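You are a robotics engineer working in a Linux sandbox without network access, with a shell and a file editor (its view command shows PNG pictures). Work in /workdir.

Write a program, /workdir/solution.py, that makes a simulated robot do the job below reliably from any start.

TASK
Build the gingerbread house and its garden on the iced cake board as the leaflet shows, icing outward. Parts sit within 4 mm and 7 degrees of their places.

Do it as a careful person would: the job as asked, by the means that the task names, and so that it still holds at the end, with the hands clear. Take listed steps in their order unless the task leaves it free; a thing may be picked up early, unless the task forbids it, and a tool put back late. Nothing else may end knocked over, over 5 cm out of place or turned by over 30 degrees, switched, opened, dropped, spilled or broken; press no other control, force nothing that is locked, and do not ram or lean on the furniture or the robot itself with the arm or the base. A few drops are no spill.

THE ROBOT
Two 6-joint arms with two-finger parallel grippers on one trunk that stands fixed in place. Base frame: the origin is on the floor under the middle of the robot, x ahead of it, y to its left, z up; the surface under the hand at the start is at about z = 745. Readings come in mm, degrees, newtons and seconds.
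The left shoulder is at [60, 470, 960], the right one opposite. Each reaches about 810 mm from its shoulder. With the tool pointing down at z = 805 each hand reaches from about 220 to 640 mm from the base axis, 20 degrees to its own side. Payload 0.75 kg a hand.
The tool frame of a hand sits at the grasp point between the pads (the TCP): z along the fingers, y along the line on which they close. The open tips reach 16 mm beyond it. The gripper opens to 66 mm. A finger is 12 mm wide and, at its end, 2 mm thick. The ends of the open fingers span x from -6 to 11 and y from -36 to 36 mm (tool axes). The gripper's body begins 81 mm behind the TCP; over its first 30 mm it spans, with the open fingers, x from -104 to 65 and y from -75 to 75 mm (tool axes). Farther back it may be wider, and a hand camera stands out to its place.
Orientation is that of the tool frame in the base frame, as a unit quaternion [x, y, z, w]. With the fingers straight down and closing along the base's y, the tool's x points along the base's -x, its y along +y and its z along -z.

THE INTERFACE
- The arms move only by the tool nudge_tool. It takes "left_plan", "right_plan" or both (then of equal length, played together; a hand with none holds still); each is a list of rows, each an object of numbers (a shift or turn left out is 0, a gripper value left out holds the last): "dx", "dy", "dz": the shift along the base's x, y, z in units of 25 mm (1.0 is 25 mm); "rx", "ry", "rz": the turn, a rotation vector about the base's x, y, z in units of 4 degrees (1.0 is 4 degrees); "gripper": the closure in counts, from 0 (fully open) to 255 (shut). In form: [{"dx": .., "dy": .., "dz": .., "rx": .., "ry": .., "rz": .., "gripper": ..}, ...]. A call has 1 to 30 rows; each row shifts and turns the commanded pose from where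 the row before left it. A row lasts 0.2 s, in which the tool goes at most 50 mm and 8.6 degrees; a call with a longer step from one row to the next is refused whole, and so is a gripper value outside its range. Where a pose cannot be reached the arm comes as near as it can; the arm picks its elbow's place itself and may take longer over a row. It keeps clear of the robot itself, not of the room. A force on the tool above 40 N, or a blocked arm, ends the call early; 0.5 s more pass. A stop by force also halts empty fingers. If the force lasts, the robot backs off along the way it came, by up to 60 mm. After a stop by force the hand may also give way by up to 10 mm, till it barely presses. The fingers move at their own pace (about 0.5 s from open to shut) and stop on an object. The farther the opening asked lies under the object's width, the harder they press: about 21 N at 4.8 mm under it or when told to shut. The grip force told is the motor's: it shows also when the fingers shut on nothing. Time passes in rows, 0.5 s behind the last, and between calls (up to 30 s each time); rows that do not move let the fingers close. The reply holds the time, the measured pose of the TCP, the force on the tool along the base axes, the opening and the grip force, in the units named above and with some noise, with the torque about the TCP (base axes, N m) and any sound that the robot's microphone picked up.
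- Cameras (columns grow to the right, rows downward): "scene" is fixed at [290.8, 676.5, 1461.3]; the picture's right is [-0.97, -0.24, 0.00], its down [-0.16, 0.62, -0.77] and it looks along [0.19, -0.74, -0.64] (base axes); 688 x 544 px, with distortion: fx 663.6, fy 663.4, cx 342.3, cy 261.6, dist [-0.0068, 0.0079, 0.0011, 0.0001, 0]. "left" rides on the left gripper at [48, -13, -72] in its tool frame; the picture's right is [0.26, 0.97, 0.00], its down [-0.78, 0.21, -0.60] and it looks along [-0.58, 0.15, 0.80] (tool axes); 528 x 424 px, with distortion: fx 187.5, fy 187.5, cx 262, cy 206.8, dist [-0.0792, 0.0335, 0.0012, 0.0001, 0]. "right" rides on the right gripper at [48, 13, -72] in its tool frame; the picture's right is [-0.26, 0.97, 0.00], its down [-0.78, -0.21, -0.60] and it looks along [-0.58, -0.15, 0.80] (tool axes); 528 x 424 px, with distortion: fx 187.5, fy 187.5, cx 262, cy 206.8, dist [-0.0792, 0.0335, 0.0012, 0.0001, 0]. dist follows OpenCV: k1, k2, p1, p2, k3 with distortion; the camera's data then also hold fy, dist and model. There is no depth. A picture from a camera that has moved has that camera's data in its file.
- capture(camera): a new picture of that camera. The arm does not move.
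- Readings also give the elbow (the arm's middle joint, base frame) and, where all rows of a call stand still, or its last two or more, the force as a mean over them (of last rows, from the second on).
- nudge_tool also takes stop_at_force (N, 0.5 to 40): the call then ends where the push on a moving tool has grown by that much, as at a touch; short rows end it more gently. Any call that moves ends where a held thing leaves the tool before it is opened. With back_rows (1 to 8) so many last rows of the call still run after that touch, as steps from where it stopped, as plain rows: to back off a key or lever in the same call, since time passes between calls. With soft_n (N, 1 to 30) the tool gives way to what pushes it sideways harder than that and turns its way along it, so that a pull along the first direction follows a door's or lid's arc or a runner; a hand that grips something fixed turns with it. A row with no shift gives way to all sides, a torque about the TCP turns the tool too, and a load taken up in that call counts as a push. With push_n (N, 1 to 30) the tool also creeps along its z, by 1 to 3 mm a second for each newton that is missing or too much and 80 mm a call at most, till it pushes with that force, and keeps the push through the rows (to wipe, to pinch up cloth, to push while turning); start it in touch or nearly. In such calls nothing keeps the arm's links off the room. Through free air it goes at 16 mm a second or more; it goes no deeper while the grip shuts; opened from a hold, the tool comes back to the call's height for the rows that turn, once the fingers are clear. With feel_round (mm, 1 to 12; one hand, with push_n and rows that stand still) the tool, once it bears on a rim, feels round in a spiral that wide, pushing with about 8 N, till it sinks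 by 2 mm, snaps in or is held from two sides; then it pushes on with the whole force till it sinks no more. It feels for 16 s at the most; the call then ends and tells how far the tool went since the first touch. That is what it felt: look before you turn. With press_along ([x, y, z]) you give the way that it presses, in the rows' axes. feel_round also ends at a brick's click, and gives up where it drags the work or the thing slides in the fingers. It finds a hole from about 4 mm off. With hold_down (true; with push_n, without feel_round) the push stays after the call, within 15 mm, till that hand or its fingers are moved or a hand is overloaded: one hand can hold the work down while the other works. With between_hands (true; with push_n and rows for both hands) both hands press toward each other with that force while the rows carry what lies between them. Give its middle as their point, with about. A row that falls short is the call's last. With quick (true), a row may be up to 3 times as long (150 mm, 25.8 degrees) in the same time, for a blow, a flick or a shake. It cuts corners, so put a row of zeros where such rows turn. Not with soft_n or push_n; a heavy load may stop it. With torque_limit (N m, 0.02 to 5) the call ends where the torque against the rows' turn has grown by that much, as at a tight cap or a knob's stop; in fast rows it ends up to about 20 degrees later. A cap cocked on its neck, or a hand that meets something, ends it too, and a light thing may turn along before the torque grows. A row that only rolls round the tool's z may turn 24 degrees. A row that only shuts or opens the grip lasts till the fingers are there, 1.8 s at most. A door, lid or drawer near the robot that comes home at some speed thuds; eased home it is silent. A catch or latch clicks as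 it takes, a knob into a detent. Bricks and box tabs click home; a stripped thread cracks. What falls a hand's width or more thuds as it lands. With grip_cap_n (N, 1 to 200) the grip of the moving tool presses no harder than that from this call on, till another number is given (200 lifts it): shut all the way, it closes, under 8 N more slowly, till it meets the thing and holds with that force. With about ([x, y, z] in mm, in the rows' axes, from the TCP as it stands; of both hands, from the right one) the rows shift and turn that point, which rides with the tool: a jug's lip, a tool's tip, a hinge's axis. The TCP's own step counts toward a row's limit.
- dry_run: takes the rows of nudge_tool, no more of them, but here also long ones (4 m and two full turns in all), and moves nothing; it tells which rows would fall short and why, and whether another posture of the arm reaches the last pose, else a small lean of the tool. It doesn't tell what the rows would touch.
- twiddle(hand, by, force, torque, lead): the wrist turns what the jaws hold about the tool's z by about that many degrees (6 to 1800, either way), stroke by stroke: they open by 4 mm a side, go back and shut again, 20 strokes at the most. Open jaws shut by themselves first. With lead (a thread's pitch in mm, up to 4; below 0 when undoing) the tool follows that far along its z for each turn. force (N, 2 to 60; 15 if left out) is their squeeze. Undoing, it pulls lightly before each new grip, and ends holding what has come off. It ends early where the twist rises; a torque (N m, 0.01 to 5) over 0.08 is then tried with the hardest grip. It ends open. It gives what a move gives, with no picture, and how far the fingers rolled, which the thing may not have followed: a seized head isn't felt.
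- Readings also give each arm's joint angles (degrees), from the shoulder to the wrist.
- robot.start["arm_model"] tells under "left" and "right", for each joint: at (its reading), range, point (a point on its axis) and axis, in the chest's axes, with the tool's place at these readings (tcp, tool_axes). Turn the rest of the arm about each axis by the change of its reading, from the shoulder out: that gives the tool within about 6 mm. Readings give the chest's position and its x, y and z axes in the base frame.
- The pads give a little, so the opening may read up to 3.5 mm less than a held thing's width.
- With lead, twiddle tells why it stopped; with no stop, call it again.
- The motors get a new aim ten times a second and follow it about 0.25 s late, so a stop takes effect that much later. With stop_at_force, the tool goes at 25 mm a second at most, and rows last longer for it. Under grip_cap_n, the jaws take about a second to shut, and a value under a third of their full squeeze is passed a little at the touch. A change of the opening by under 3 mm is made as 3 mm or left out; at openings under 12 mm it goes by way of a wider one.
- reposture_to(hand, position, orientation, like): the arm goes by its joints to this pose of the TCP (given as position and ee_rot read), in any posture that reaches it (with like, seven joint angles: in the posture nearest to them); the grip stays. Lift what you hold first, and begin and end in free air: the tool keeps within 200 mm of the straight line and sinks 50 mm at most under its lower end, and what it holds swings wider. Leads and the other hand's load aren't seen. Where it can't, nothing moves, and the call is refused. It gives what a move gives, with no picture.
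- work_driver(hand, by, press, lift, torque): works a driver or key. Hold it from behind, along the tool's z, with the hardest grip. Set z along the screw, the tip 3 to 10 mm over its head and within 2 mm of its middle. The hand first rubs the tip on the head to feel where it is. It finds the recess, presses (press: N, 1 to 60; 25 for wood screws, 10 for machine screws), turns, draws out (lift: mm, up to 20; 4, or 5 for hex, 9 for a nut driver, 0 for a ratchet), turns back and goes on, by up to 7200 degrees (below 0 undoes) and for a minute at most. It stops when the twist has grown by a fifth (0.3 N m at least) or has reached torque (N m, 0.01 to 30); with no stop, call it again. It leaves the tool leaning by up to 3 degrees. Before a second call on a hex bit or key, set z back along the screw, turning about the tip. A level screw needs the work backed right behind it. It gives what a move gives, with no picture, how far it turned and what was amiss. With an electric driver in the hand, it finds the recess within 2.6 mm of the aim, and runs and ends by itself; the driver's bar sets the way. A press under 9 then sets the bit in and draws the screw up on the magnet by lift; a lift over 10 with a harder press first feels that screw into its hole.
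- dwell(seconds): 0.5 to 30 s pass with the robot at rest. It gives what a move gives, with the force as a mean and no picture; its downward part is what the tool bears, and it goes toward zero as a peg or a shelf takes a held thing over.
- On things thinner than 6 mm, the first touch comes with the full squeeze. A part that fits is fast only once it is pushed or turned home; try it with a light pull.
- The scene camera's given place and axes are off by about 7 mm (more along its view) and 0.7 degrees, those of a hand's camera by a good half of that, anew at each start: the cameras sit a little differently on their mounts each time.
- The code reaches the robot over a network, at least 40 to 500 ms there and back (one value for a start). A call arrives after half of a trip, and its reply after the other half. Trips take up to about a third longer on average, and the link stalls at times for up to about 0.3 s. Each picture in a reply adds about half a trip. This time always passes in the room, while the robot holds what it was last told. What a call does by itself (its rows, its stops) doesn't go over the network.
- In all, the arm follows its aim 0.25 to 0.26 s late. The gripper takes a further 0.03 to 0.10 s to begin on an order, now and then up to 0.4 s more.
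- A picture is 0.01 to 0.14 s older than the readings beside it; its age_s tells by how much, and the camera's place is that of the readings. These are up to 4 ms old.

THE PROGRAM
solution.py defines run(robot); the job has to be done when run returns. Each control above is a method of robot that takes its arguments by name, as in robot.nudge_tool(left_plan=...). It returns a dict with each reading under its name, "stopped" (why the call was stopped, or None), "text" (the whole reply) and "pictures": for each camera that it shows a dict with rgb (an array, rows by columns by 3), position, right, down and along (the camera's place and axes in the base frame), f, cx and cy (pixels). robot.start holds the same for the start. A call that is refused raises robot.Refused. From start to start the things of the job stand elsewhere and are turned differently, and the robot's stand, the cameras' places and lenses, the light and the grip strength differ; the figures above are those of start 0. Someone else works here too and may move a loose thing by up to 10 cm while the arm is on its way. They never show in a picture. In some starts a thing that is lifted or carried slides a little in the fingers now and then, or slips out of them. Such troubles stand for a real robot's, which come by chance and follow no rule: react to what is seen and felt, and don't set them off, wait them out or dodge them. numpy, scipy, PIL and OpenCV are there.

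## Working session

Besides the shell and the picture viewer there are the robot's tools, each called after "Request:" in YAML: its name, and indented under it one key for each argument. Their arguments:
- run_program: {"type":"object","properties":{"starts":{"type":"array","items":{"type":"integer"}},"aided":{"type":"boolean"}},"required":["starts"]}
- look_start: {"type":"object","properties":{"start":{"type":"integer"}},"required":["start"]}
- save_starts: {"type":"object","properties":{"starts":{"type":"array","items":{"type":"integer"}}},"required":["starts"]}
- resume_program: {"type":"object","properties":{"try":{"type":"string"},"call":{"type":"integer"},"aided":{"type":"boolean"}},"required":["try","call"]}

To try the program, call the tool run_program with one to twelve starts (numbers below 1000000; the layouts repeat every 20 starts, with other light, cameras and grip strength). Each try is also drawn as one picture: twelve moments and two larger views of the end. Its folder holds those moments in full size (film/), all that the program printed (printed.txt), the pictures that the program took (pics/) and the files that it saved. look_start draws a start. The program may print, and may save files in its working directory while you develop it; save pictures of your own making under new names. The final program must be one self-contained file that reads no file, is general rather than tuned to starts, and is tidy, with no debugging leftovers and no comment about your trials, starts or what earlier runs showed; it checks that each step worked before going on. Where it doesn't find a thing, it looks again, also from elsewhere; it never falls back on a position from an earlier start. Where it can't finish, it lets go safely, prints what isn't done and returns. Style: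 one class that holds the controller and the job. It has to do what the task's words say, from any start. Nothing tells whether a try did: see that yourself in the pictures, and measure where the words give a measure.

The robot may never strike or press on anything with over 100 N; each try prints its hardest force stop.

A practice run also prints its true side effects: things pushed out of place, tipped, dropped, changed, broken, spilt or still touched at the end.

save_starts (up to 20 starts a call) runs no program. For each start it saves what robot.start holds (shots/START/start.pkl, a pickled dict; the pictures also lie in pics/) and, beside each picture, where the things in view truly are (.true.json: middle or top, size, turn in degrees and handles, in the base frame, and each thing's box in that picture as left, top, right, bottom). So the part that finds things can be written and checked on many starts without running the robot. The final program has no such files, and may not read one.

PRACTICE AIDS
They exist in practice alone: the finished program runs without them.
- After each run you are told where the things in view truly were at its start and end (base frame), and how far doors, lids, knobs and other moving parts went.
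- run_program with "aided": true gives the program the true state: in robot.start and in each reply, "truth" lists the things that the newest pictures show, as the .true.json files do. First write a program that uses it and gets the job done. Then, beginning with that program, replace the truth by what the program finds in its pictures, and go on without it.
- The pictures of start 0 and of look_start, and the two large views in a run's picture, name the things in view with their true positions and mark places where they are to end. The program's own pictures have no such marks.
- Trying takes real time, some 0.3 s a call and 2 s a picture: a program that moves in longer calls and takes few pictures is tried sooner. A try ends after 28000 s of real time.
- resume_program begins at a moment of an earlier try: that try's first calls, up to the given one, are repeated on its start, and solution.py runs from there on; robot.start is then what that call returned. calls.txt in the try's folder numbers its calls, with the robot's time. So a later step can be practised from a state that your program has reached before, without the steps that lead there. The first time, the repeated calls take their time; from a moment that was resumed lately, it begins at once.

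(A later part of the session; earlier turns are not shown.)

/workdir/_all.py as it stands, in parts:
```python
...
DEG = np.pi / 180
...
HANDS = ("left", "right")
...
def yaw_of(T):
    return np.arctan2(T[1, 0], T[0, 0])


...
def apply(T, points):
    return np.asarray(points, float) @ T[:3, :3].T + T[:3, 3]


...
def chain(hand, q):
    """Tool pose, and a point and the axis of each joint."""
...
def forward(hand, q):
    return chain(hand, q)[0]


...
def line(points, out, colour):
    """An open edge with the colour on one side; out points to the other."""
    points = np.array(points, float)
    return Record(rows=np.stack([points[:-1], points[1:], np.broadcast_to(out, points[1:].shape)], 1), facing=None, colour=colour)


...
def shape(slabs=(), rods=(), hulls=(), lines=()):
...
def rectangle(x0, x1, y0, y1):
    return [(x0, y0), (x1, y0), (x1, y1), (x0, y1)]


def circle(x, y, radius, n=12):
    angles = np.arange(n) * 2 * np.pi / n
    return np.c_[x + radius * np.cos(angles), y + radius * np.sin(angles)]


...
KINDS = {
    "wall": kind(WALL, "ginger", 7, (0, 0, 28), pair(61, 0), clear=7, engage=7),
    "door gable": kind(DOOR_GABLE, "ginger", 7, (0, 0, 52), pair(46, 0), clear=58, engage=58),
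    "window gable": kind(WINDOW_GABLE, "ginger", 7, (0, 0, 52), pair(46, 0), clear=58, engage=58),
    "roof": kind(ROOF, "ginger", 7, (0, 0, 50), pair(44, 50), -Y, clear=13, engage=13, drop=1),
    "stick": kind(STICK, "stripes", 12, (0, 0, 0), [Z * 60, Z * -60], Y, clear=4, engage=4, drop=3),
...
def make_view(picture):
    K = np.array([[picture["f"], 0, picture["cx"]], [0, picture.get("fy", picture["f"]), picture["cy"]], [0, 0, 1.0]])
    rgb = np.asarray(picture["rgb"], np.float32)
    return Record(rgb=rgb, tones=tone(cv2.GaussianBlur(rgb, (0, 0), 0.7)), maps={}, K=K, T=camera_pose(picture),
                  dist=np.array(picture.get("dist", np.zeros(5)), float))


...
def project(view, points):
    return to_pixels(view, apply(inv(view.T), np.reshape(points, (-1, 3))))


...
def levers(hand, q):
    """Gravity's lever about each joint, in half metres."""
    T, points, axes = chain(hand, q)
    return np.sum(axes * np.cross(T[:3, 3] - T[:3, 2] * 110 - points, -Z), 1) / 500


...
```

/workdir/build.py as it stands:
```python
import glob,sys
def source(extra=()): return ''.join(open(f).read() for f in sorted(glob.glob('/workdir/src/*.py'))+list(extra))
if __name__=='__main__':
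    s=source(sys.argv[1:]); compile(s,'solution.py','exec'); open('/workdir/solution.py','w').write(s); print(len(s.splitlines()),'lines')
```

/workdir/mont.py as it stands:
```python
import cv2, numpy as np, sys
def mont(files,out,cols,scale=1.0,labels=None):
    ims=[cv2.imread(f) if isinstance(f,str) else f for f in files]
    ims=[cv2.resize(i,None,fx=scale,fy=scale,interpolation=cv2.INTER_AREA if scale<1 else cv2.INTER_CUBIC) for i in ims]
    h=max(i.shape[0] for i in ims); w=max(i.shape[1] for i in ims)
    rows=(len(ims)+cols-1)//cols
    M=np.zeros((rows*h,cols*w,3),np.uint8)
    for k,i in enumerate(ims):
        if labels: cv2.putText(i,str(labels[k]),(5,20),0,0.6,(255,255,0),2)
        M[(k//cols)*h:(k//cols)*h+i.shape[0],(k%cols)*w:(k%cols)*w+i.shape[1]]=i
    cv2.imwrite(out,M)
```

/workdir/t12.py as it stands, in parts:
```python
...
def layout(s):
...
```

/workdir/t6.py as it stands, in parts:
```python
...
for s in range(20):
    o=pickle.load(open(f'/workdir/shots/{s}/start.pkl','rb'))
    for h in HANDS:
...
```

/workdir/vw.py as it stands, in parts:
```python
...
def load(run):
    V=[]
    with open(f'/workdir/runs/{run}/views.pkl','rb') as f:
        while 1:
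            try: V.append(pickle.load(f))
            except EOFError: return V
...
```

```bash
cd /workdir && cat runs/010_start0/log.txt; cat dev.py; cat > t15.py <<'EOF'
from dev import *
import pickle
for s in (9,5):
    D=pickle.load(open(f'runs/010_start{s}/D.pkl','rb'))
    ims=[]
    for hand in HANDS:
      for k in range(3):
        d=[x for x in D if x[0]==k and x[1]==hand]
        if not d: continue
        aim=np.array([x[3] for x in d])/DEG; q=np.array([x[4] for x in d])/DEG
        print(s,hand,k,'dt',np.diff([x[2] for x in d]).mean().round(2),'lever',levers(hand,d[0][4]).round(2))
        out=[]
        for j in range(6):
            best=None
            e=q[1:,j]-aim[1:,j]
            for lo in np.arange(e.min()-.2,e.max(),0.02):
                for hi in np.arange(lo,e.max()+.2,0.02):
                    p=np.clip(q[:-1,j],aim[1:,j]+lo,aim[1:,j]+hi); r=np.sqrt(np.mean((p-q[1:,j])**2))
                    if best is None or r<best[0]: best=(r,lo,hi)
            out.append('%.3f[%.2f %.2f]'%best)
        print('   ',' '.join(out))
EOF
python t15.py
```

```text
   0.0 #0 plan wall [-46.  32.   0.]
   0.0  PLAN l@[-1.  0. 31.] tilt 26 depth 40 l@[-1.  0. 31.] tilt 26 depth 40 cost 1.0
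   0.0 #0 watch left [wall,panel rack] wall ? []
   0.0  #0 travel left 
   5.7 V0 l wall 68/72 4.4; panel rac 53/54 6.6
   5.7 #3 travel left  16 True
  13.6 glide l 5.7 miss [-0.7 -0.1 -0.9] 0.2deg F [ 2. -2. -1.] gap 15.2
  13.6 V1 l wall 64/73 2.3; panel rac 161/166 2.6
  15.5 glide l 1.5 miss [-0.1  0.2  0.8] 0.3deg F [ 2. -1. -1.] gap 15.2
  19.3 glide l 54.8 miss [-2.   0.8 -0.5] 0.3deg F [-4.  1.  0.] gap 15.2
  20.9 glide l 2.2 miss [ 0.3 -0.4 -1.4] 0.1deg F [-1.  0. -3.] gap 15.2
  22.4 glide l 1.4 miss [-0.3 -0.8  0.6] 0.2deg F [ 3. -1. -2.] gap 15.2
  24.1 glide l 1.1 miss [ 0.2 -0.   0.4] 0.1deg F [ 0. -0.  0.] gap 15.2
  25.2 gap l 0 -> 6.2 grip 21.2
  26.0 in rack, gripping True
  28.8 glide l 34.0 miss [-0.9  0.6 -0.3] 0.4deg F [-4.  1. -3.] gap 6.2
  28.8 V2 l wall 113/139 1.2
  29.9 lifted True
  29.9 #16 travel left 
  35.0 V3 l wall 130/147 0.6; board 350/418 1.7
  36.4 20 True [-1.3 -0.7  3.5] [-4.2  5.6  3.1]
  37.2 14 True [ 0.2 -0.4  3.4] [-5.4  5.5  2.9]
  38.0 12 True [ 0.7 -0.3  2.6] [ 3.7 -3.5  4.2]
  38.8 10 True [-1.1  0.1  1.1] [-17.   17.    1.6]
  39.6 8 True [ 0.3 -0.2  3.6] [-4.6  4.3  4.5]
  40.4 6 True [ 0.3 -0.1  2.8] [-6.2  5.7  3.7]
  41.2 4 True [ 0.4 -0.   3. ] [-7.6  6.9  3.9]
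  41.9 2 True [ 0.4 -0.5  4.8] [-4.   3.3  5. ]
  42.7 0 True [ 0.6 -1.6  6.3] [ 1.9 -2.2  6.3]
  43.5 -2 True [-0.3 -1.9  6.2] [ 3.2 -3.5  5.3]
  44.3 -4 True [-0.2 -0.8  4.6] [-13.7  11.5   3.8]
  45.1 -6 True [-0.1 -1.   6.5] [-19.2  18.3   6.2]
  46.0 10 True [-1.   0.7 -1.7] [-1.2 -0.3 -7.4]
  46.8 30 True [-1.1  1.  -1. ] [-1.1  0.4 -7.3]
import glob, pickle, json, os, sys
from build import source
open('/workdir/_all.py','w').write(source()); exec(compile(source(),'/workdir/_all.py','exec'),globals())
np.set_printoptions(precision=2,suppress=True,linewidth=190)
def draw(view,bodies,s=2,col=(0,255,255),pts=None):
    "bodies: list of (form,T)"
    im=cv2.resize(view.rgb[...,::-1].clip(0,255).astype('uint8'),None,fx=s,fy=s,interpolation=cv2.INTER_CUBIC)
    for form,T in bodies:
        e=apply(inv(T),view.T[:3,3]); rows,_=outline(form,e)
        for a,b,_ in rows:
            n=int(np.linalg.norm(b-a)/1.0)+2; P=apply(T,np.linspace(a,b,n)); d=P-view.T[:3,3]; L=np.linalg.norm(d,axis=1); d/=L[:,None]
            ok=np.ones(n,bool)
            for f2,T2 in bodies: ok&=cast(f2,apply(inv(T2),view.T[:3,3]),d@T2[:3,:3])>L-3
            uv=project(view,P); ok&=inside(view,uv,0)
            for u in ((uv[ok]+.5)*s-.5).round().astype(int): im[min(u[1],im.shape[0]-1),min(u[0],im.shape[1]-1)]=col
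    if pts is not None:
        for u in ((pts+.5)*s-.5).round().astype(int): cv2.circle(im,tuple(map(int,u)),1,(255,0,0),-1)
    return im
def shots(run,cam=None):
    "list of (view, reply-with-readings, tag) from an exploration log"
    out=[]; last=None
    for t,o in pickle.load(open(f'/workdir/runs/{run}/log.pkl','rb')):
        if 'time_s' in o: last=o
        for c,p in o['pictures'].items():
            if cam in(None,c): v=make_view(p); v.cam=c; v.read=last; v.tag=t; v.truth=o.get('truth'); out.append(v)
    return out
from mont import mont
def offline(run,start):
    "calibrates from an exploration log; gives Record with belief, arms, board, views"
    o=pickle.load(open(f'/workdir/shots/{start}/start.pkl','rb')); V=shots(run); b=new_belief(); W=Record(belief=b,arms={},views=V,M={},start=o,bodies=[],gap={h:66 for h in HANDS})
    t=json.load(open(f'/workdir/shots/{start}/pics/000_scene.true.json'))['things']; W.truth={}
    for x in t+[x for v in V for x in (v.truth or [])]: 
        if not any(np.linalg.norm(np.subtract(y['centre'],x['centre']))<3 for y in W.truth.setdefault(x['name'],[])): W.truth[x['name']].append(x)
    t=W.truth['iced cake board'][0]
    W.board=new_frame(b,flat(*t['centre'][:2],t['yaw']*DEG,758),six([.3,.3,1],[0,0,.3]),form=BOARD,colour='icing'); W.bodies.append(W.board)
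    for h in HANDS:
        v=make_view(o['pictures'][h]); q=read_angles(h,o); W.M[h]=inv(forward(h,q))@v.T; a=W.arms[h]=new_arm(b,h,q,W.M[h]); v.frame=a.camera
        F=[new_frame(b,pose((0,s*o[h+'_finger_gap']/2,0)),six(0,0),a.tool,colour='finger',form=FINGERS[s]) for s in(-1,1)]
        g=fit(b,v,F,lambda:[],(8,4,2.5),(9,6,4,2.5,1.5))
    def scene(): 
        S=[solid(x.form,world(x),x.colour,x) for x in W.bodies]
        for h,a in W.arms.items(): S+=hand_solids(h,world(a.tool),W.gap[h])+arm_solids(h,true_angles(a,a.q))
        return S
    def setup(v):
        for h,a in W.arms.items():
            q=read_angles(h,v.read); W.gap[h]=v.read[h+'_finger_gap']
            if h==v.cam:
                if not hasattr(v,'given'): v.given=v.T
                q=inverse(h,v.given@inv(W.M[h])); v.frame=a.camera
            set_angles(b,a,q)
        v.T=world(v.frame)
    W.scene=scene; W.setup=setup
    for v in V:
        if v.cam=='scene': continue
        setup(v); kept=snapshot(b); d=doubt(b,W.board,v.frame)
        g=fit(b,v,[W.board],scene,(8,4,2.5),(7,5,3.5,2.5,1.5) if d>3 else ()); n,m=support(g); v.sup=(round(d,1),n,m)
        if n<30 or n<.5*m: restore(b,kept)
    return W
9 left 0 dt 0.83 lever [ 0.    1.08  0.63  0.03  0.04 -0.  ]
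    0.052[-0.13 0.17] 0.103[0.30 2.86] 0.149[-0.05 0.57] 0.120[-0.18 0.28] 0.209[0.01 0.41] 0.114[-0.22 0.16]
9 left 1 dt 0.82 lever [ 0.    0.88  0.65 -0.08  0.05  0.  ]
    0.050[-0.19 0.19] 0.049[0.19 2.31] 0.084[-0.03 0.61] 0.110[-0.32 0.02] 0.153[-0.03 0.37] 0.177[-0.10 0.22]
9 left 2 dt 0.82 lever [ 0.    1.21  0.68  0.05  0.08 -0.  ]
    0.037[-0.15 0.15] 0.095[0.38 3.14] 0.195[0.06 0.40] 0.164[-0.08 0.56] 0.243[0.13 0.33] 0.155[-0.10 0.18]
9 right 0 dt 0.83 lever [ 0.    1.08  0.64 -0.03  0.04  0.  ]
    0.051[-0.17 0.11] 0.083[0.09 2.77] 0.164[0.21 0.57] 0.143[-0.15 0.13] 0.281[-0.20 0.34] 0.121[-0.35 0.15]
9 right 1 dt 0.81 lever [ 0.    0.88  0.66  0.08  0.05 -0.  ]
    0.062[-0.16 0.14] 0.063[0.02 2.22] 0.118[-0.05 0.67] 0.148[0.03 0.33] 0.155[-0.15 0.29] 0.194[-0.20 0.14]
9 right 2 dt 0.82 lever [ 0.    1.21  0.68 -0.05  0.08  0.  ]
    0.063[-0.15 0.15] 0.086[0.44 3.12] 0.155[-0.08 0.48] 0.136[-0.37 0.05] 0.199[0.06 0.52] 0.140[-0.12 0.26]
5 left 0 dt 0.92 lever [0.   1.08 0.64 0.03 0.04 0.  ]
    0.056[-0.14 0.18] 0.095[0.38 2.96] 0.145[0.04 0.60] 0.121[-0.08 0.20] 0.190[0.03 0.39] 0.160[-0.18 0.14]
5 left 1 dt 0.91 lever [ 0.    0.88  0.65 -0.08  0.05 -0.  ]
    0.057[-0.17 0.15] 0.081[0.15 2.29] 0.097[-0.13 0.81] 0.162[-0.37 -0.01] 0.142[-0.04 0.32] 0.170[-0.04 0.20]
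5 left 2 dt 0.92 lever [ 0.    1.21  0.68  0.05  0.08 -0.  ]
    0.056[-0.16 0.18] 0.114[0.39 3.11] 0.252[-0.06 0.72] 0.174[-0.05 0.13] 0.255[0.02 0.18] 0.168[-0.04 0.14]
5 right 0 dt 0.91 lever [ 0.    1.08  0.64 -0.03  0.04 -0.  ]
    0.054[-0.20 0.16] 0.073[0.38 2.82] 0.179[0.07 0.53] 0.145[-0.21 0.23] 0.196[0.00 0.32] 0.148[-0.15 0.15]
5 right 1 dt 0.91 lever [0.   0.88 0.66 0.08 0.05 0.  ]
    0.055[-0.17 0.17] 0.065[0.22 2.30] 0.135[-0.08 0.62] 0.172[0.01 0.35] 0.189[-0.05 0.43] 0.204[-0.18 0.10]
5 right 2 dt 0.91 lever [ 0.    1.2   0.68 -0.05  0.07  0.  ]
    0.033[-0.24 0.14] 0.086[0.49 3.09] 0.225[0.02 0.46] 0.136[-0.31 0.15] 0.170[0.01 0.37] 0.175[-0.12 0.10]
```

```bash
cd /workdir && cat t14.py; cat > t16.py <<'EOF'
from dev import *
import pickle
def torque(hand,q,w):
    T,p,a=chain(hand,q); J=np.c_[np.cross(a,T[:3,3]-p)/1000,a]; return J@w
img=np.full((6*200,4*300,3),255,'uint8')
for c,(s,hand,k) in enumerate([(9,'left',0),(9,'right',1),(5,'left',2),(5,'right',0)]):
    D=pickle.load(open(f'runs/010_start{s}/D.pkl','rb'))
    d=[x for x in D if x[0]==k and x[1]==hand]
    aim=np.array([x[3] for x in d])/DEG; q=np.array([x[4] for x in d])/DEG; tau=np.array([torque(hand,x[4],x[5]) for x in d])
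    e=q-aim
    out=[]
    for j in range(6):
        A=np.c_[e[:,j],np.ones(len(e))]; co=np.linalg.lstsq(A,tau[:,j],rcond=None)[0]; out.append('K %.2f sd(deg) %.3f'%(co[0],np.std(tau[:,j]-A@co)/abs(co[0])))
        x=q[:-1,j]-aim[1:,j]; y=e[1:,j]; m=np.median(y); sc=60 if j!=1 else 35
        for xx,yy in zip(x,y): cv2.circle(img,(int(c*300+150+(xx-m)*sc),int(j*200+100-(yy-m)*sc)),2,(200,0,0),-1)
        cv2.line(img,(c*300+100,j*200+150),(c*300+200,j*200+50),(0,0,255),1); cv2.rectangle(img,(c*300,j*200),(c*300+300,j*200+200),(0,0,0))
    print(s,hand,k,' | '.join(out))
cv2.imwrite('v/o.png',img)
EOF
python t16.py
```

```text
from dev import *
D,aim=pickle.load(open('runs/009_start9/D.pkl','rb'))
for k in dict.fromkeys(x[0] for x in D):
    X_=[x for x in D if x[0]==k]; tau=[]
    for x in X_:
        T,P,A=chain('right',x[2]); tau.append(np.cross(A,T[:3,3]-P)@x[3][:3]/1000+A@x[3][3:])
    tau=np.array(tau); q=np.array([x[2] for x in X_])/DEG
    print('%-7s dt %.1f'%(k,np.diff([x[1] for x in X_]).mean()),'tau sd',np.diff(tau,axis=0).std(0)/1.41,'q sd',np.diff(q,axis=0).std(0)/1.41,'e',(q.mean(0)-aim/DEG))
9 left 0 K 1.35 sd(deg) 0.308 | K 0.34 sd(deg) 4.387 | K 6.76 sd(deg) 0.372 | K 0.48 sd(deg) 0.414 | K 2.07 sd(deg) 1.073 | K 0.09 sd(deg) 0.488
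9 right 1 K 0.77 sd(deg) 0.727 | K 1.27 sd(deg) 0.793 | K 5.49 sd(deg) 0.249 | K 0.12 sd(deg) 2.656 | K 0.94 sd(deg) 1.341 | K 0.02 sd(deg) 2.593
5 left 2 K 0.31 sd(deg) 3.706 | K 1.19 sd(deg) 2.167 | K 5.42 sd(deg) 0.577 | K 0.12 sd(deg) 2.166 | K 3.64 sd(deg) 0.770 | K -0.01 sd(deg) 4.707
5 right 0 K 1.48 sd(deg) 0.309 | K 1.01 sd(deg) 1.802 | K 6.23 sd(deg) 0.423 | K 0.05 sd(deg) 3.688 | K 3.37 sd(deg) 0.574 | K 0.09 sd(deg) 0.324
```

View /workdir/v/o.png

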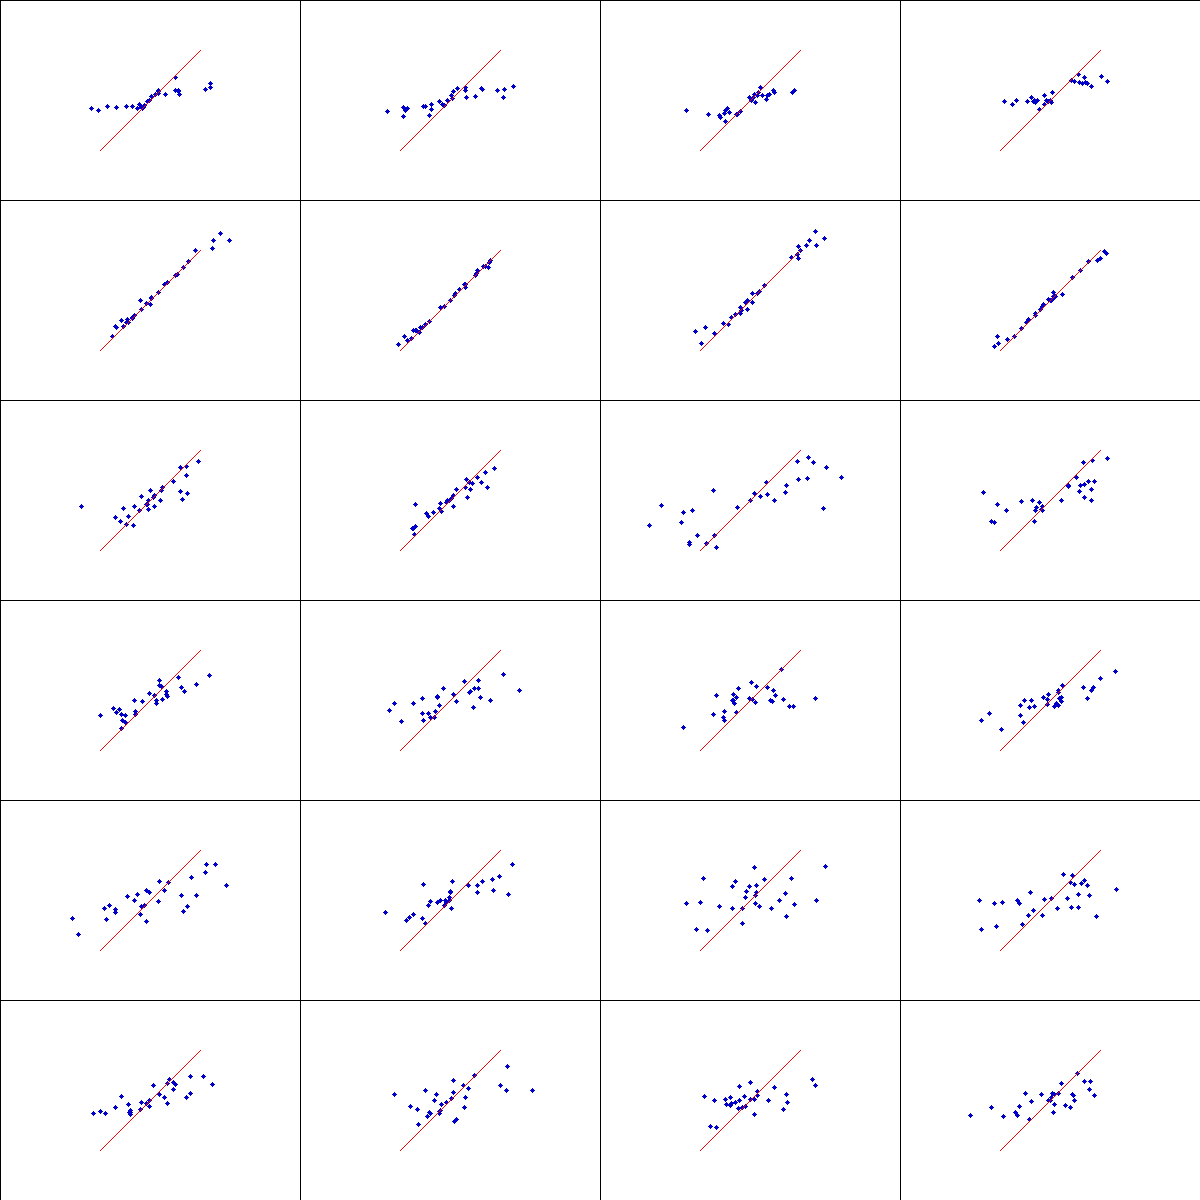

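```bash
cd /workdir && cat > t14.py <<'EOF'
from dev import *
D,aim=pickle.load(open('runs/009_start9/D.pkl','rb'))
T0=forward('right',aim)
for k in ('zero','t.004','multi','repost','back'):
    X_=[x for x in D if x[0]==k]; print(k)
    for x in X_:
        T,P,A=chain('right',x[2]); tau=np.cross(A,T[:3,3]-P)@x[3][:3]/1000+A@x[3][3:]
        print('  tau',tau,' e',(x[2]-aim)/DEG,' p',T[:3,3]-T0[:3,3])
EOF
python t14.py
```

```text
zero
  tau [-0.08  0.43 -0.82  0.09 -0.88 -0.03]  e [-0.21  1.74 -0.14  0.05  0.34  0.03]  p [  0.63  -1.91 -16.61]
  tau [-0.58  0.01 -0.97 -0.03 -0.85  0.01]  e [-0.21  1.74 -0.14  0.05  0.34  0.03]  p [  0.63  -1.91 -16.61]
  tau [-0.38  0.64 -0.57 -0.05 -0.78 -0.03]  e [-0.2   1.74 -0.14  0.06  0.34  0.04]  p [  0.54  -1.82 -16.61]
  tau [-0.33 -0.08 -0.74 -0.04 -0.6  -0.03]  e [-0.2   1.74 -0.15  0.06  0.35  0.04]  p [  0.54  -1.82 -16.51]
  tau [-0.17  0.09 -0.86  0.05 -0.81 -0.01]  e [-0.2   1.73 -0.14  0.07  0.36  0.04]  p [  0.45  -1.81 -16.52]
  tau [-0.45 -0.34 -1.14 -0.02 -0.85 -0.01]  e [-0.2   1.73 -0.14  0.07  0.36  0.04]  p [  0.45  -1.81 -16.52]
  tau [-0.37  0.23 -0.86 -0.01 -0.86  0.03]  e [-0.2   1.73 -0.15  0.07  0.37  0.04]  p [  0.45  -1.81 -16.42]
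  tau [-0.49  0.15 -0.69 -0.06 -0.66 -0.01]  e [-0.17  1.68 -0.08  0.03  0.3   0.06]  p [  0.29  -1.72 -16.37]
  tau [-0.82  0.37 -0.52 -0.17 -0.62 -0.01]  e [-0.17  1.64 -0.03  0.03  0.26  0.06]  p [  0.26  -1.75 -16.24]
  tau [-0.39  0.   -0.84 -0.01 -0.71  0.01]  e [-0.16  1.63 -0.02  0.01  0.24  0.05]  p [  0.29  -1.73 -16.24]
  tau [-0.75  0.73 -0.54 -0.19 -0.82  0.  ]  e [-0.16  1.63 -0.02  0.01  0.24  0.05]  p [  0.29  -1.73 -16.14]
  tau [-0.48 -0.35 -1.03 -0.04 -0.76  0.  ]  e [-0.16  1.62 -0.02  0.01  0.25  0.05]  p [  0.2   -1.73 -16.14]
  tau [-0.36  0.12 -0.72 -0.   -0.69  0.01]  e [-0.16  1.62 -0.02  0.01  0.25  0.05]  p [  0.2   -1.73 -16.14]
  tau [-0.11 -0.36 -0.81  0.05 -0.54 -0.02]  e [-0.15  1.62 -0.03  0.01  0.25  0.06]  p [  0.2   -1.63 -16.05]
t.004
  tau [-0.67  0.16 -0.51 -0.16 -0.55  0.01]  e [-0.13  1.56 -0.02  0.01  0.3   0.07]  p [ -0.09  -1.61 -15.49]
  tau [-0.05 -0.1  -0.67  0.11 -0.55  0.04]  e [-0.13  1.56 -0.02  0.01  0.3   0.07]  p [ -0.09  -1.61 -15.49]
  tau [ 0.04 -0.11 -0.68  0.12 -0.56  0.02]  e [-0.13  1.55 -0.03  0.01  0.31  0.07]  p [ -0.08  -1.61 -15.4 ]
  tau [ 0.02  0.83 -0.25  0.03 -0.62  0.  ]  e [-0.13  1.56 -0.04  0.03  0.34  0.02]  p [ -0.11  -1.62 -15.4 ]
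  tau [-0.79 -1.19 -2.32 -0.07 -1.39  0.01]  e [-0.13  1.53  0.    0.03  0.3   0.02]  p [ -0.19  -1.6  -15.41]
  tau [ 0.05 -0.37 -1.57  0.18 -1.07 -0.03]  e [-0.13  1.53  0.    0.03  0.3   0.02]  p [ -0.19  -1.6  -15.41]
  tau [ 0.05 -0.84 -1.73  0.18 -1.01 -0.01]  e [-0.12  1.54  0.02  0.03  0.3   0.02]  p [ -0.28  -1.6  -15.51]
  tau [-0.68 -0.45 -1.5  -0.12 -1.01 -0.01]  e [-0.12  1.54  0.02  0.03  0.3   0.02]  p [ -0.28  -1.6  -15.51]
  tau [-0.16 -2.03 -4.24  0.26 -2.61  0.  ]  e [-0.09  1.54  0.25 -0.02  0.08  0.02]  p [ -0.49  -1.64 -16.79]
  tau [-0.89 -0.76 -2.32 -0.11 -1.54 -0.01]  e [-0.1   1.55  0.26  0.    0.12  0.02]  p [ -0.6   -1.74 -16.9 ]
  tau [-0.47  2.01  2.3  -0.3   1.   -0.01]  e [-0.09  1.55  0.25 -0.02  0.07  0.02]  p [ -0.49  -1.64 -16.89]
  tau [-0.1   1.72  1.82 -0.12  0.74 -0.02]  e [-0.07  1.55  0.2  -0.06  0.11  0.04]  p [ -0.48  -1.54 -16.68]
  tau [ 0.3   0.27 -0.67  0.16 -0.74 -0.03]  e [-0.07  1.55  0.2  -0.06  0.12  0.04]  p [ -0.48  -1.54 -16.59]
  tau [-0.41  0.26 -0.59 -0.1  -0.66 -0.05]  e [-0.07  1.53  0.23 -0.05  0.1   0.04]  p [ -0.58  -1.54 -16.6 ]
multi
  tau [ 0.35  1.89  3.72 -0.13  2.34 -0.02]  e [-0.02  1.36  0.23 -0.06  0.13  0.08]  p [ -0.93  -1.23 -14.98]
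  tau [0.51 0.74 0.85 0.15 0.34 0.01]  e [-0.01  1.37  0.18 -0.09  0.13  0.08]  p [ -0.8   -1.11 -14.77]
  tau [ 0.58  1.73  3.15 -0.04  1.95 -0.04]  e [-0.01  1.37  0.14 -0.09  0.12  0.08]  p [ -0.62  -1.03 -14.48]
  tau [-0.47 -1.8  -3.61  0.15 -2.19  0.02]  e [-0.02  1.36  0.24 -0.07  0.14  0.08]  p [ -0.92  -1.32 -14.98]
  tau [-0.19 -1.16 -2.92  0.17 -1.87  0.  ]  e [-0.02  1.35  0.29 -0.07  0.11  0.07]  p [ -1.02  -1.41 -15.19]
  tau [-0.2   0.05 -0.03 -0.05 -0.02  0.02]  e [-0.02  1.36  0.26 -0.07  0.14  0.07]  p [ -1.01  -1.4  -15.18]
  tau [ 0.29  1.74  3.25 -0.13  1.96 -0.02]  e [-0.02  1.36  0.24 -0.07  0.14  0.08]  p [ -0.92  -1.32 -14.98]
  tau [ 0.35  1.78  3.07 -0.12  1.8   0.01]  e [-0.02  1.36  0.18 -0.1   0.13  0.08]  p [ -0.71  -1.21 -14.67]
  tau [-0.08  0.77  1.43 -0.15  0.8  -0.03]  e [-0.02  1.36  0.15 -0.09  0.13  0.08]  p [ -0.62  -1.12 -14.48]
  tau [ 0.66  1.87  3.65 -0.02  2.29 -0.01]  e [-0.03  1.38  0.04 -0.08  0.29  0.09]  p [ -0.65  -1.23 -14.16]
  tau [ 0.03  2.02  3.44 -0.22  2.03 -0.  ]  e [-0.03  1.39 -0.04 -0.1   0.29  0.09]  p [ -0.44  -1.03 -13.76]
  tau [-0.62 -2.04 -3.52  0.11 -1.96  0.01]  e [-0.    1.36  0.09 -0.11  0.09  0.09]  p [ -0.42  -0.84 -14.08]
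  tau [-0.6  -1.94 -3.5   0.05 -2.1  -0.01]  e [-0.    1.35  0.17 -0.1   0.11  0.09]  p [ -0.73  -1.02 -14.49]
  tau [ 0.26 -0.9  -2.14  0.24 -1.43  0.  ]  e [ 0.    1.36  0.22 -0.11  0.08  0.14]  p [ -0.83  -1.11 -14.97]
repost
  tau [ 0.08 -0.33 -1.17  0.11 -0.83 -0.02]  e [-0.03  1.33  0.29 -0.08  0.12  0.18]  p [ -0.93  -1.51 -14.99]
  tau [-0.17  0.04 -0.97  0.02 -0.85  0.02]  e [-0.03  1.33  0.29 -0.08  0.12  0.18]  p [ -0.93  -1.51 -14.99]
  tau [-0.34 -0.09 -1.01 -0.01 -0.8   0.  ]  e [-0.03  1.32  0.29 -0.07  0.13  0.18]  p [ -1.02  -1.51 -14.99]
  tau [-0.24 -0.16 -0.82  0.   -0.61 -0.  ]  e [-0.03  1.32  0.29 -0.07  0.13  0.18]  p [ -1.02  -1.51 -14.99]
  tau [-0.19 -0.34 -0.95  0.01 -0.65 -0.02]  e [-0.03  1.32  0.29 -0.07  0.13  0.18]  p [ -1.02  -1.51 -14.99]
  tau [ 0.37 -0.58 -0.94  0.16 -0.51 -0.03]  e [-0.03  1.32  0.29 -0.07  0.13  0.18]  p [ -1.02  -1.51 -14.99]
  tau [-0.11 -0.32 -0.78 -0.01 -0.5  -0.03]  e [-0.02  1.32  0.3  -0.07  0.14  0.18]  p [ -1.11  -1.5  -14.99]
  tau [-0.5  -0.68 -0.93 -0.13 -0.49 -0.05]  e [-0.02  1.32  0.31 -0.07  0.13  0.18]  p [ -1.11  -1.5  -15.09]
  tau [-0.31 -0.   -0.52 -0.08 -0.44 -0.04]  e [-0.02  1.31  0.33 -0.08  0.11  0.13]  p [ -1.13  -1.51 -15.1 ]
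  tau [ 0.01  0.1  -0.46  0.04 -0.4  -0.03]  e [-0.02  1.31  0.33 -0.08  0.12  0.13]  p [ -1.12  -1.51 -15.01]
  tau [-0.17 -0.06 -0.5  -0.04 -0.39 -0.02]  e [-0.02  1.31  0.33 -0.08  0.12  0.13]  p [ -1.12  -1.51 -15.01]
  tau [-0.04  0.19 -0.42  0.04 -0.42  0.01]  e [-0.02  1.3   0.33 -0.08  0.13  0.13]  p [ -1.21  -1.5  -15.01]
  tau [-0.02  0.6  -0.14 -0.06 -0.39 -0.06]  e [-0.01  1.3   0.33 -0.09  0.13  0.13]  p [ -1.22  -1.49 -15.01]
  tau [-0.59 -0.48 -0.63 -0.14 -0.31 -0.01]  e [-0.01  1.3   0.33 -0.09  0.13  0.13]  p [ -1.22  -1.49 -15.01]
back
  tau [-0.17  0.03 -0.18 -0.04 -0.12  0.01]  e [-0.    1.37  0.23 -0.1   0.08  0.13]  p [ -0.82  -1.12 -14.97]
  tau [ 0.26  0.83  1.02  0.    0.46 -0.  ]  e [-0.01  1.36  0.21 -0.1   0.08  0.13]  p [ -0.73  -1.13 -14.87]
  tau [ 0.03 -1.57 -3.76  0.28 -2.51 -0.01]  e [-0.01  1.36  0.23 -0.09  0.09  0.08]  p [ -0.82  -1.22 -14.97]
  tau [ 0.09  0.13 -0.71  0.09 -0.67 -0.02]  e [-0.02  1.36  0.26 -0.08  0.09  0.13]  p [ -0.85  -1.33 -15.08]
  tau [ 0.28  1.23  1.71  0.    0.78 -0.01]  e [-0.02  1.37  0.22 -0.08  0.12  0.13]  p [ -0.84  -1.23 -14.98]
  tau [0.32 0.82 1.48 0.01 0.77 0.02]  e [-0.02  1.36  0.2  -0.08  0.12  0.13]  p [ -0.75  -1.23 -14.78]
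  tau [ 0.66  1.18  1.47  0.08  0.61 -0.02]  e [-0.02  1.35  0.2  -0.09  0.11  0.18]  p [ -0.72  -1.22 -14.68]
  tau [0.46 1.04 1.28 0.08 0.58 0.02]  e [-0.02  1.34  0.2  -0.09  0.12  0.19]  p [ -0.71  -1.21 -14.59]
  tau [0.32 0.6  0.78 0.06 0.32 0.01]  e [-0.02  1.36  0.15 -0.1   0.14  0.19]  p [ -0.61  -1.21 -14.48]
  tau [-0.04 -1.36 -3.11  0.19 -1.97  0.  ]  e [-0.03  1.33  0.2  -0.1   0.11  0.18]  p [ -0.62  -1.31 -14.49]
  tau [-0.19 -0.09 -0.16 -0.03 -0.05  0.02]  e [-0.03  1.34  0.21 -0.1   0.1   0.18]  p [ -0.63  -1.31 -14.58]
  tau [-0.62 -1.37 -3.32  0.02 -2.22 -0.02]  e [-0.03  1.33  0.23 -0.1   0.12  0.18]  p [ -0.71  -1.4  -14.68]
  tau [-0.97 -1.47 -3.34 -0.09 -2.19 -0.04]  e [-0.04  1.32  0.26 -0.08  0.12  0.18]  p [ -0.83  -1.51 -14.8 ]
  tau [ 0.09 -0.99 -2.28  0.22 -1.37  0.  ]  e [-0.03  1.32  0.28 -0.08  0.12  0.18]  p [ -0.93  -1.51 -14.9 ]
```

```bash
cd /workdir
cat t12.py; cat > t17.py <<'EOF'
exec(open('t12.py').read().split('if __name__')[0].split('\nfor s in')[0])
EOF

```

```text
from dev import *
import time
NAME={'gingerbread wall':'wall','door gable':'door gable','window gable':'window gable','gingerbread roof panel':'roof','green tree cookie':'green tree','white tree cookie':'white tree','peppermint stick':'stick','lollipop':'lollipop','red gumdrop':'red gumdrop','yellow gumdrop':'yellow gumdrop','green gumdrop':'green gumdrop'}
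def truth_pose(k,t):
    c=np.array(t['centre'],float); y=t['yaw']*DEG
    if k=='stick': return flat(c[0],c[1],y,c[2])@UPRIGHT
    if k=='lollipop': return flat(c[0],c[1],y,c[2])@pose(R=rot(X*t['tilt']*DEG))@pose(Z*20)
    return flat(c[0],c[1],y,745 if 'gum' in k else 753)
def layout(s):
    d={}
    for c in('scene','left','right'):
        for t in json.load(open(f'/workdir/shots/{s}/pics/000_{c}.true.json'))['things']: d.setdefault(t['name'],{})[tuple(t['centre'])]=t
    b=list(d['iced cake board'].values())[0]; B=flat(*b['centre'][:2],b['yaw']*DEG,758)
    parts=[Record(name=k,T=truth_pose(k,t)) for n,k in NAME.items() for _,t in sorted(d.get(n,{}).items())]
    fixed=[solid(BOARD,B)]
    for hn,(form,items) in HOLDERS.items():
        p=[p for p in parts if p.name==items[0][0]][0]; fixed.append(solid(form,p.T@inv(items[0][1])))
    far=max(apply(B,BOARD.balls[:,:3])[:,0].max()+15,650); fixed.append(solid(LEAFLET,flat(far,B[1,3]-40,-90*DEG)))
    return B,parts,fixed
def tilt(o,T): return np.arccos(-(T@o.G)[2,2])/DEG
if __name__=='__main__':
  for s in map(int,sys.argv[1:]):
    B,parts,fixed=layout(s); rng=np.random.default_rng(0); arms={h:Record(hand=h,errors=np.zeros(12)) for h in HANDS}; out=[]; t0=time.time(); done=set()
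    if not any(p.name=='green gumdrop' for p in parts): parts.append(Record(name='green gumdrop',T=flat(270,-560,0)))
    for name,places in STEPS:
        kind=KINDS[name]
        for place in sorted(places,key=lambda P:-min(np.linalg.norm((B@P)[:3,3]-SHOULDER[h]) for h in HANDS)):
            p=[p for p in parts if p.name==name and id(p) not in done][0]; done.add(id(p))
            things=crowd(fixed+[solid(KINDS[x.name].form,x.T) for x in parts if x is not p]); g=sample_grasps(kind,rng); way=(B@place)[:3,:3]@kind.way
            T=shifted(B@place,way*kind.drop)
            take={h:make_offer(arms[h],kind,g,p.T[None],Z,32) for h in HANDS}; give={h:make_offer(arms[h],kind,g,T@symmetries(kind),way,kind.clear+12) for h in HANDS}
            plans=[direct_options(take[h],give[h],things) for h in HANDS]; plans=[x for x in plans if x]; nt=ng=''; tk=gv=[]
            if not plans or min(x[-1].cost for x in plans)>5.5:
                tk=sum((free_options(take[h],things) for h in HANDS),[]); gv=sum((free_options(give[h],things) for h in HANDS),[]); nt,ng=len(tk),len(gv)
                r=relay_options(arms,kind,tk,gv,things,rng) if name[-4:] not in('drop','ipop') else None
                if r: plans.append(r)
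            if plans:
                c=min(plans,key=lambda x:x[-1].cost); hs=''.join(o.hand[0] for o in c) if hasattr(c[-1],'meeting') else c[0].hand[0]
                out.append('%s:%s%.0f/%.0f'%(name[:2],hs.upper(),c[-1].cost,tilt(c[-1],c[-1].T)))
            elif gv and name[-4:] in('drop','ipop'):
                o=min(gv,key=lambda o:o.cost); out.append('%s:t%d%s%.0f/%.0f'%(name[:2],nt,o.hand[0],o.cost,tilt(o,o.T)))
            else: out.append(f'{name[:2]}:FAIL({nt},{ng})')
            p.T=B@place
    print(s,'%.0fs'%(time.time()-t0),' '.join(out),flush=True)
```

```bash
cd /workdir && cat > t17.py <<'EOF'
from t12 import *
ims=[]
for s in range(20):
    B,parts,fixed=layout(s); o=pickle.load(open(f'shots/{s}/start.pkl','rb')); v=make_view(o['pictures']['scene'])
    k=2.6; xs=np.arange(860,140,-k); ys=np.arange(480,-640,-k); P=np.stack(np.broadcast_arrays(xs[:,None],ys[None],745.),-1)
    uv=project(v,P.reshape(-1,3)).reshape(P.shape[:2]+(2,)).astype('float32'); im=cv2.remap(v.rgb,uv,None,cv2.INTER_LINEAR)[...,::-1].astype('uint8').copy()
    px=lambda p: np.c_[(480-p[:,1])/k,(860-p[:,0])/k].round().astype('int32')
    for f,T in [(x.form,x.T) for x in fixed[:4]]+[(KINDS[p.name].form,p.T) for p in parts[-5:]]:
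        cv2.polylines(im,[cv2.convexHull(px(apply(T,f.balls[:,:3])))],True,(0,255,0),1)
    cv2.circle(im,tuple(map(int,px(apply(B,[[0,-84,0]]))[0])),5,(0,255,255),-1)
    cv2.putText(im,'%d: %.0f %.0f %.0f'%(s,B[0,3],B[1,3],yaw_of(B)/DEG),(5,20),0,.6,(255,255,0),2); ims.append(im)
cv2.imwrite('v/o.png',np.vstack([np.hstack(ims[i:i+4]) for i in range(0,20,4)]))
EOF
python t17.py
```

```text
(no output)
```

View /workdir/v/o.png

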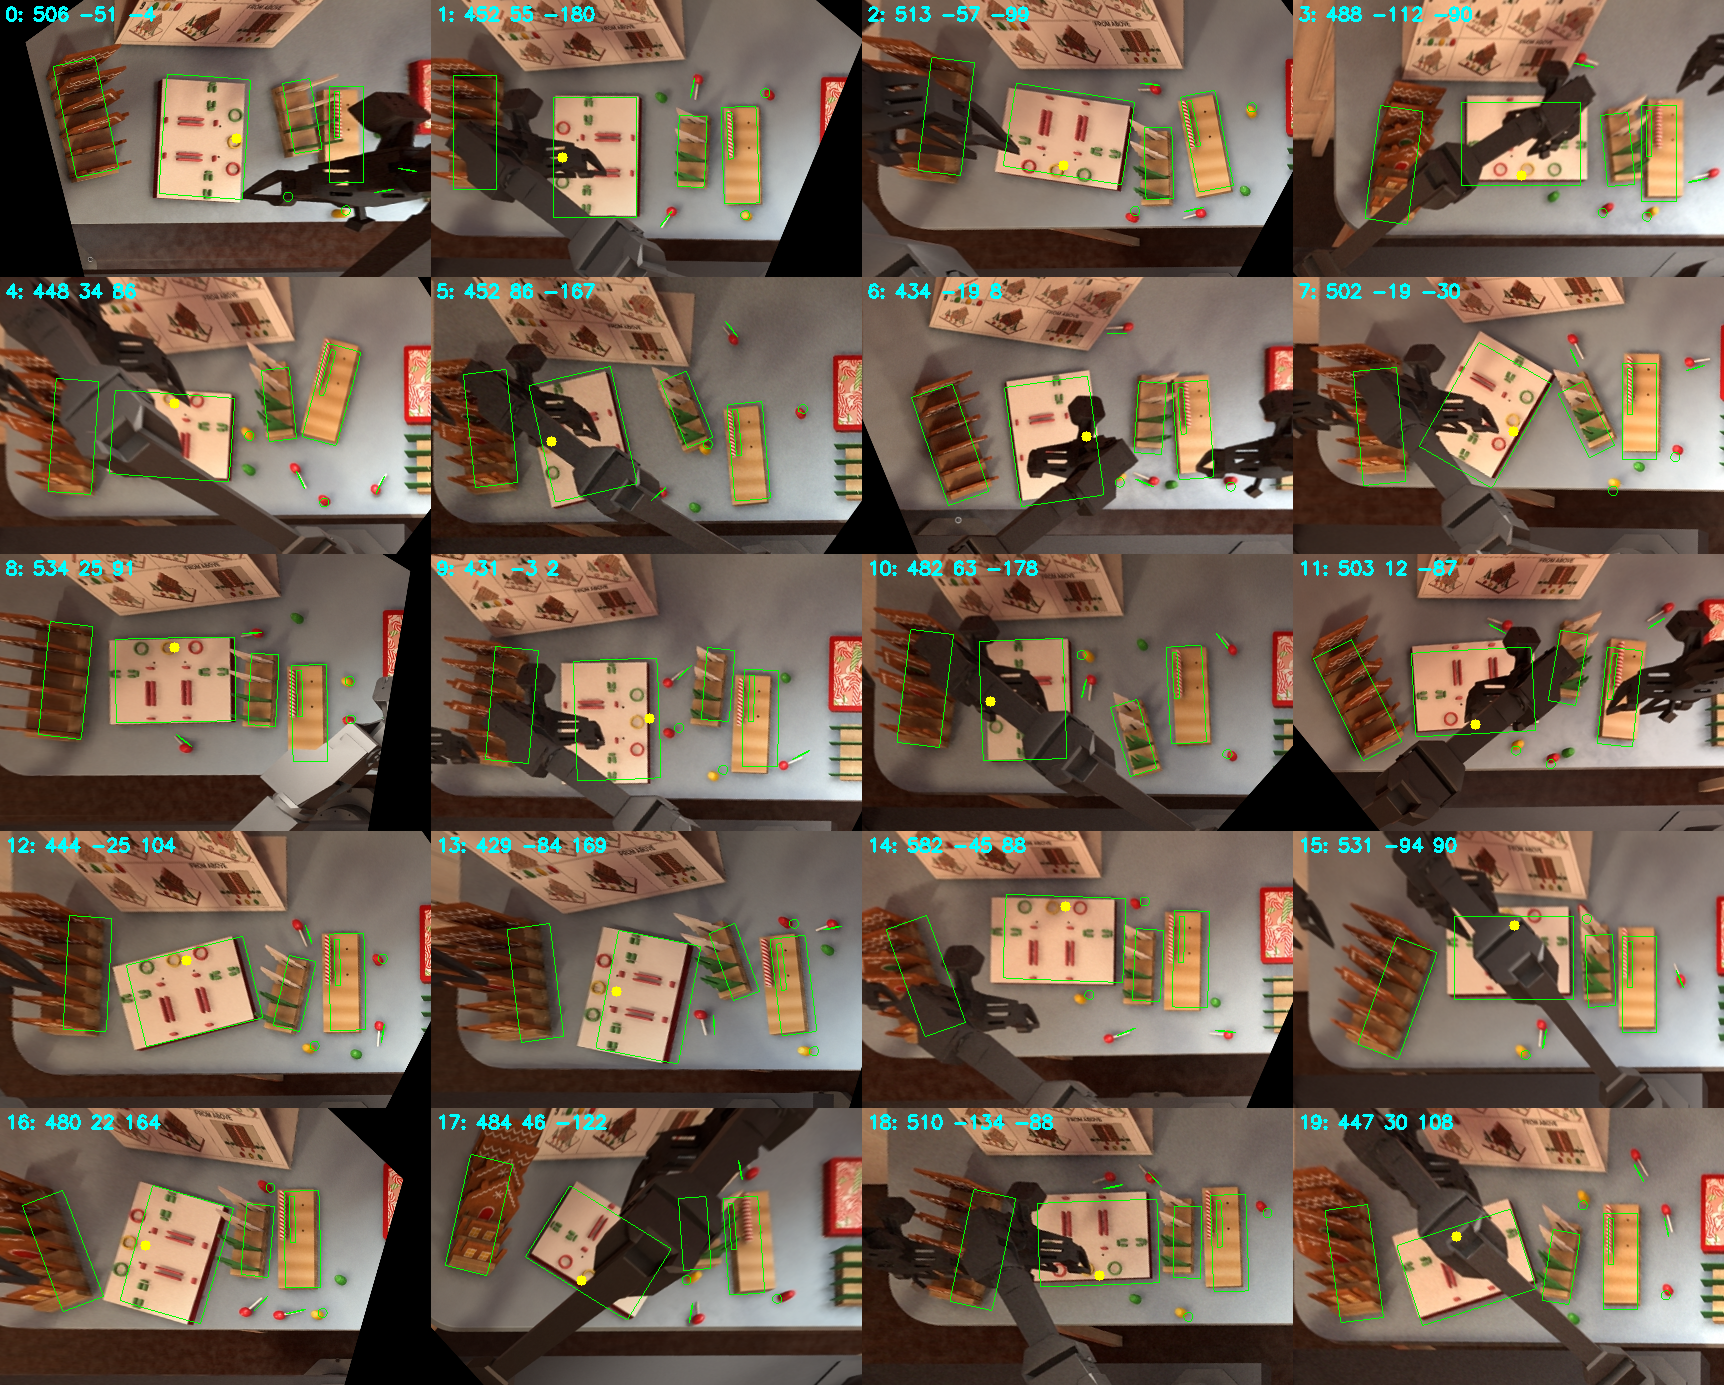

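```bash
cd /workdir
cat mont.py; cat shots/3/pics/000_scene.true.json | head -c 900; python - <<'EOF'
import cv2,numpy as np
ims=[cv2.imread(f'/workdir/shots/{s}/pics/000_scene.png') for s in (3,5,6,11,14,17)]
cv2.imwrite('/workdir/v/o.png',np.vstack([np.hstack(ims[:3]),np.hstack(ims[3:])]))
EOF
```

```text
import cv2, numpy as np, sys
def mont(files,out,cols,scale=1.0,labels=None):
    ims=[cv2.imread(f) if isinstance(f,str) else f for f in files]
    ims=[cv2.resize(i,None,fx=scale,fy=scale,interpolation=cv2.INTER_AREA if scale<1 else cv2.INTER_CUBIC) for i in ims]
    h=max(i.shape[0] for i in ims); w=max(i.shape[1] for i in ims)
    rows=(len(ims)+cols-1)//cols
    M=np.zeros((rows*h,cols*w,3),np.uint8)
    for k,i in enumerate(ims):
        if labels: cv2.putText(i,str(labels[k]),(5,20),0,0.6,(255,255,0),2)
        M[(k//cols)*h:(k//cols)*h+i.shape[0],(k%cols)*w:(k%cols)*w+i.shape[1]]=i
    cv2.imwrite(out,M)
{"time_s": 0.0, "things": [{"name": "iced cake board", "centre": [488.0, -112.0, 756.0], "size": [310.0, 216.0, 22.0], "yaw": -90.0, "tilt": 0, "foot_top_z": [745.0, 767.0], "box": [249, 212, 400, 319]}, {"name": "gingerbread wall", "centre": [303.0, 237.0, 782.0], "size": [122.0, 7.0, 58.0], "yaw": -98.0, "tilt": 0, "foot_top_z": [753.0, 811.0], "box": [250, 376, 300, 420]}, {"name": "door gable", "centre": [405.0, 222.0, 817.0], "size": [128.0, 7.0, 128.0], "yaw": -98.0, "tilt": 0, "foot_top_z": [753.0, 881.0], "box": [220, 335, 259, 387]}, {"name": "gingerbread roof panel", "centre": [508.0, 207.0, 803.0], "size": [128.0, 100.0, 7.0], "yaw": -98.0, "tilt": 90, "foot_top_z": [753.0, 853.0], "box": [191, 298, 245, 355]}, {"name": "gingerbread wall", "centre": [354.0, 230.0, 782.0], "size": [122.0, 7.0, 58.0], "yaw": -98.0, "tilt": 0, "foot_top_z": [753.0, 811.0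], "box": [236, 368, 269, 
```

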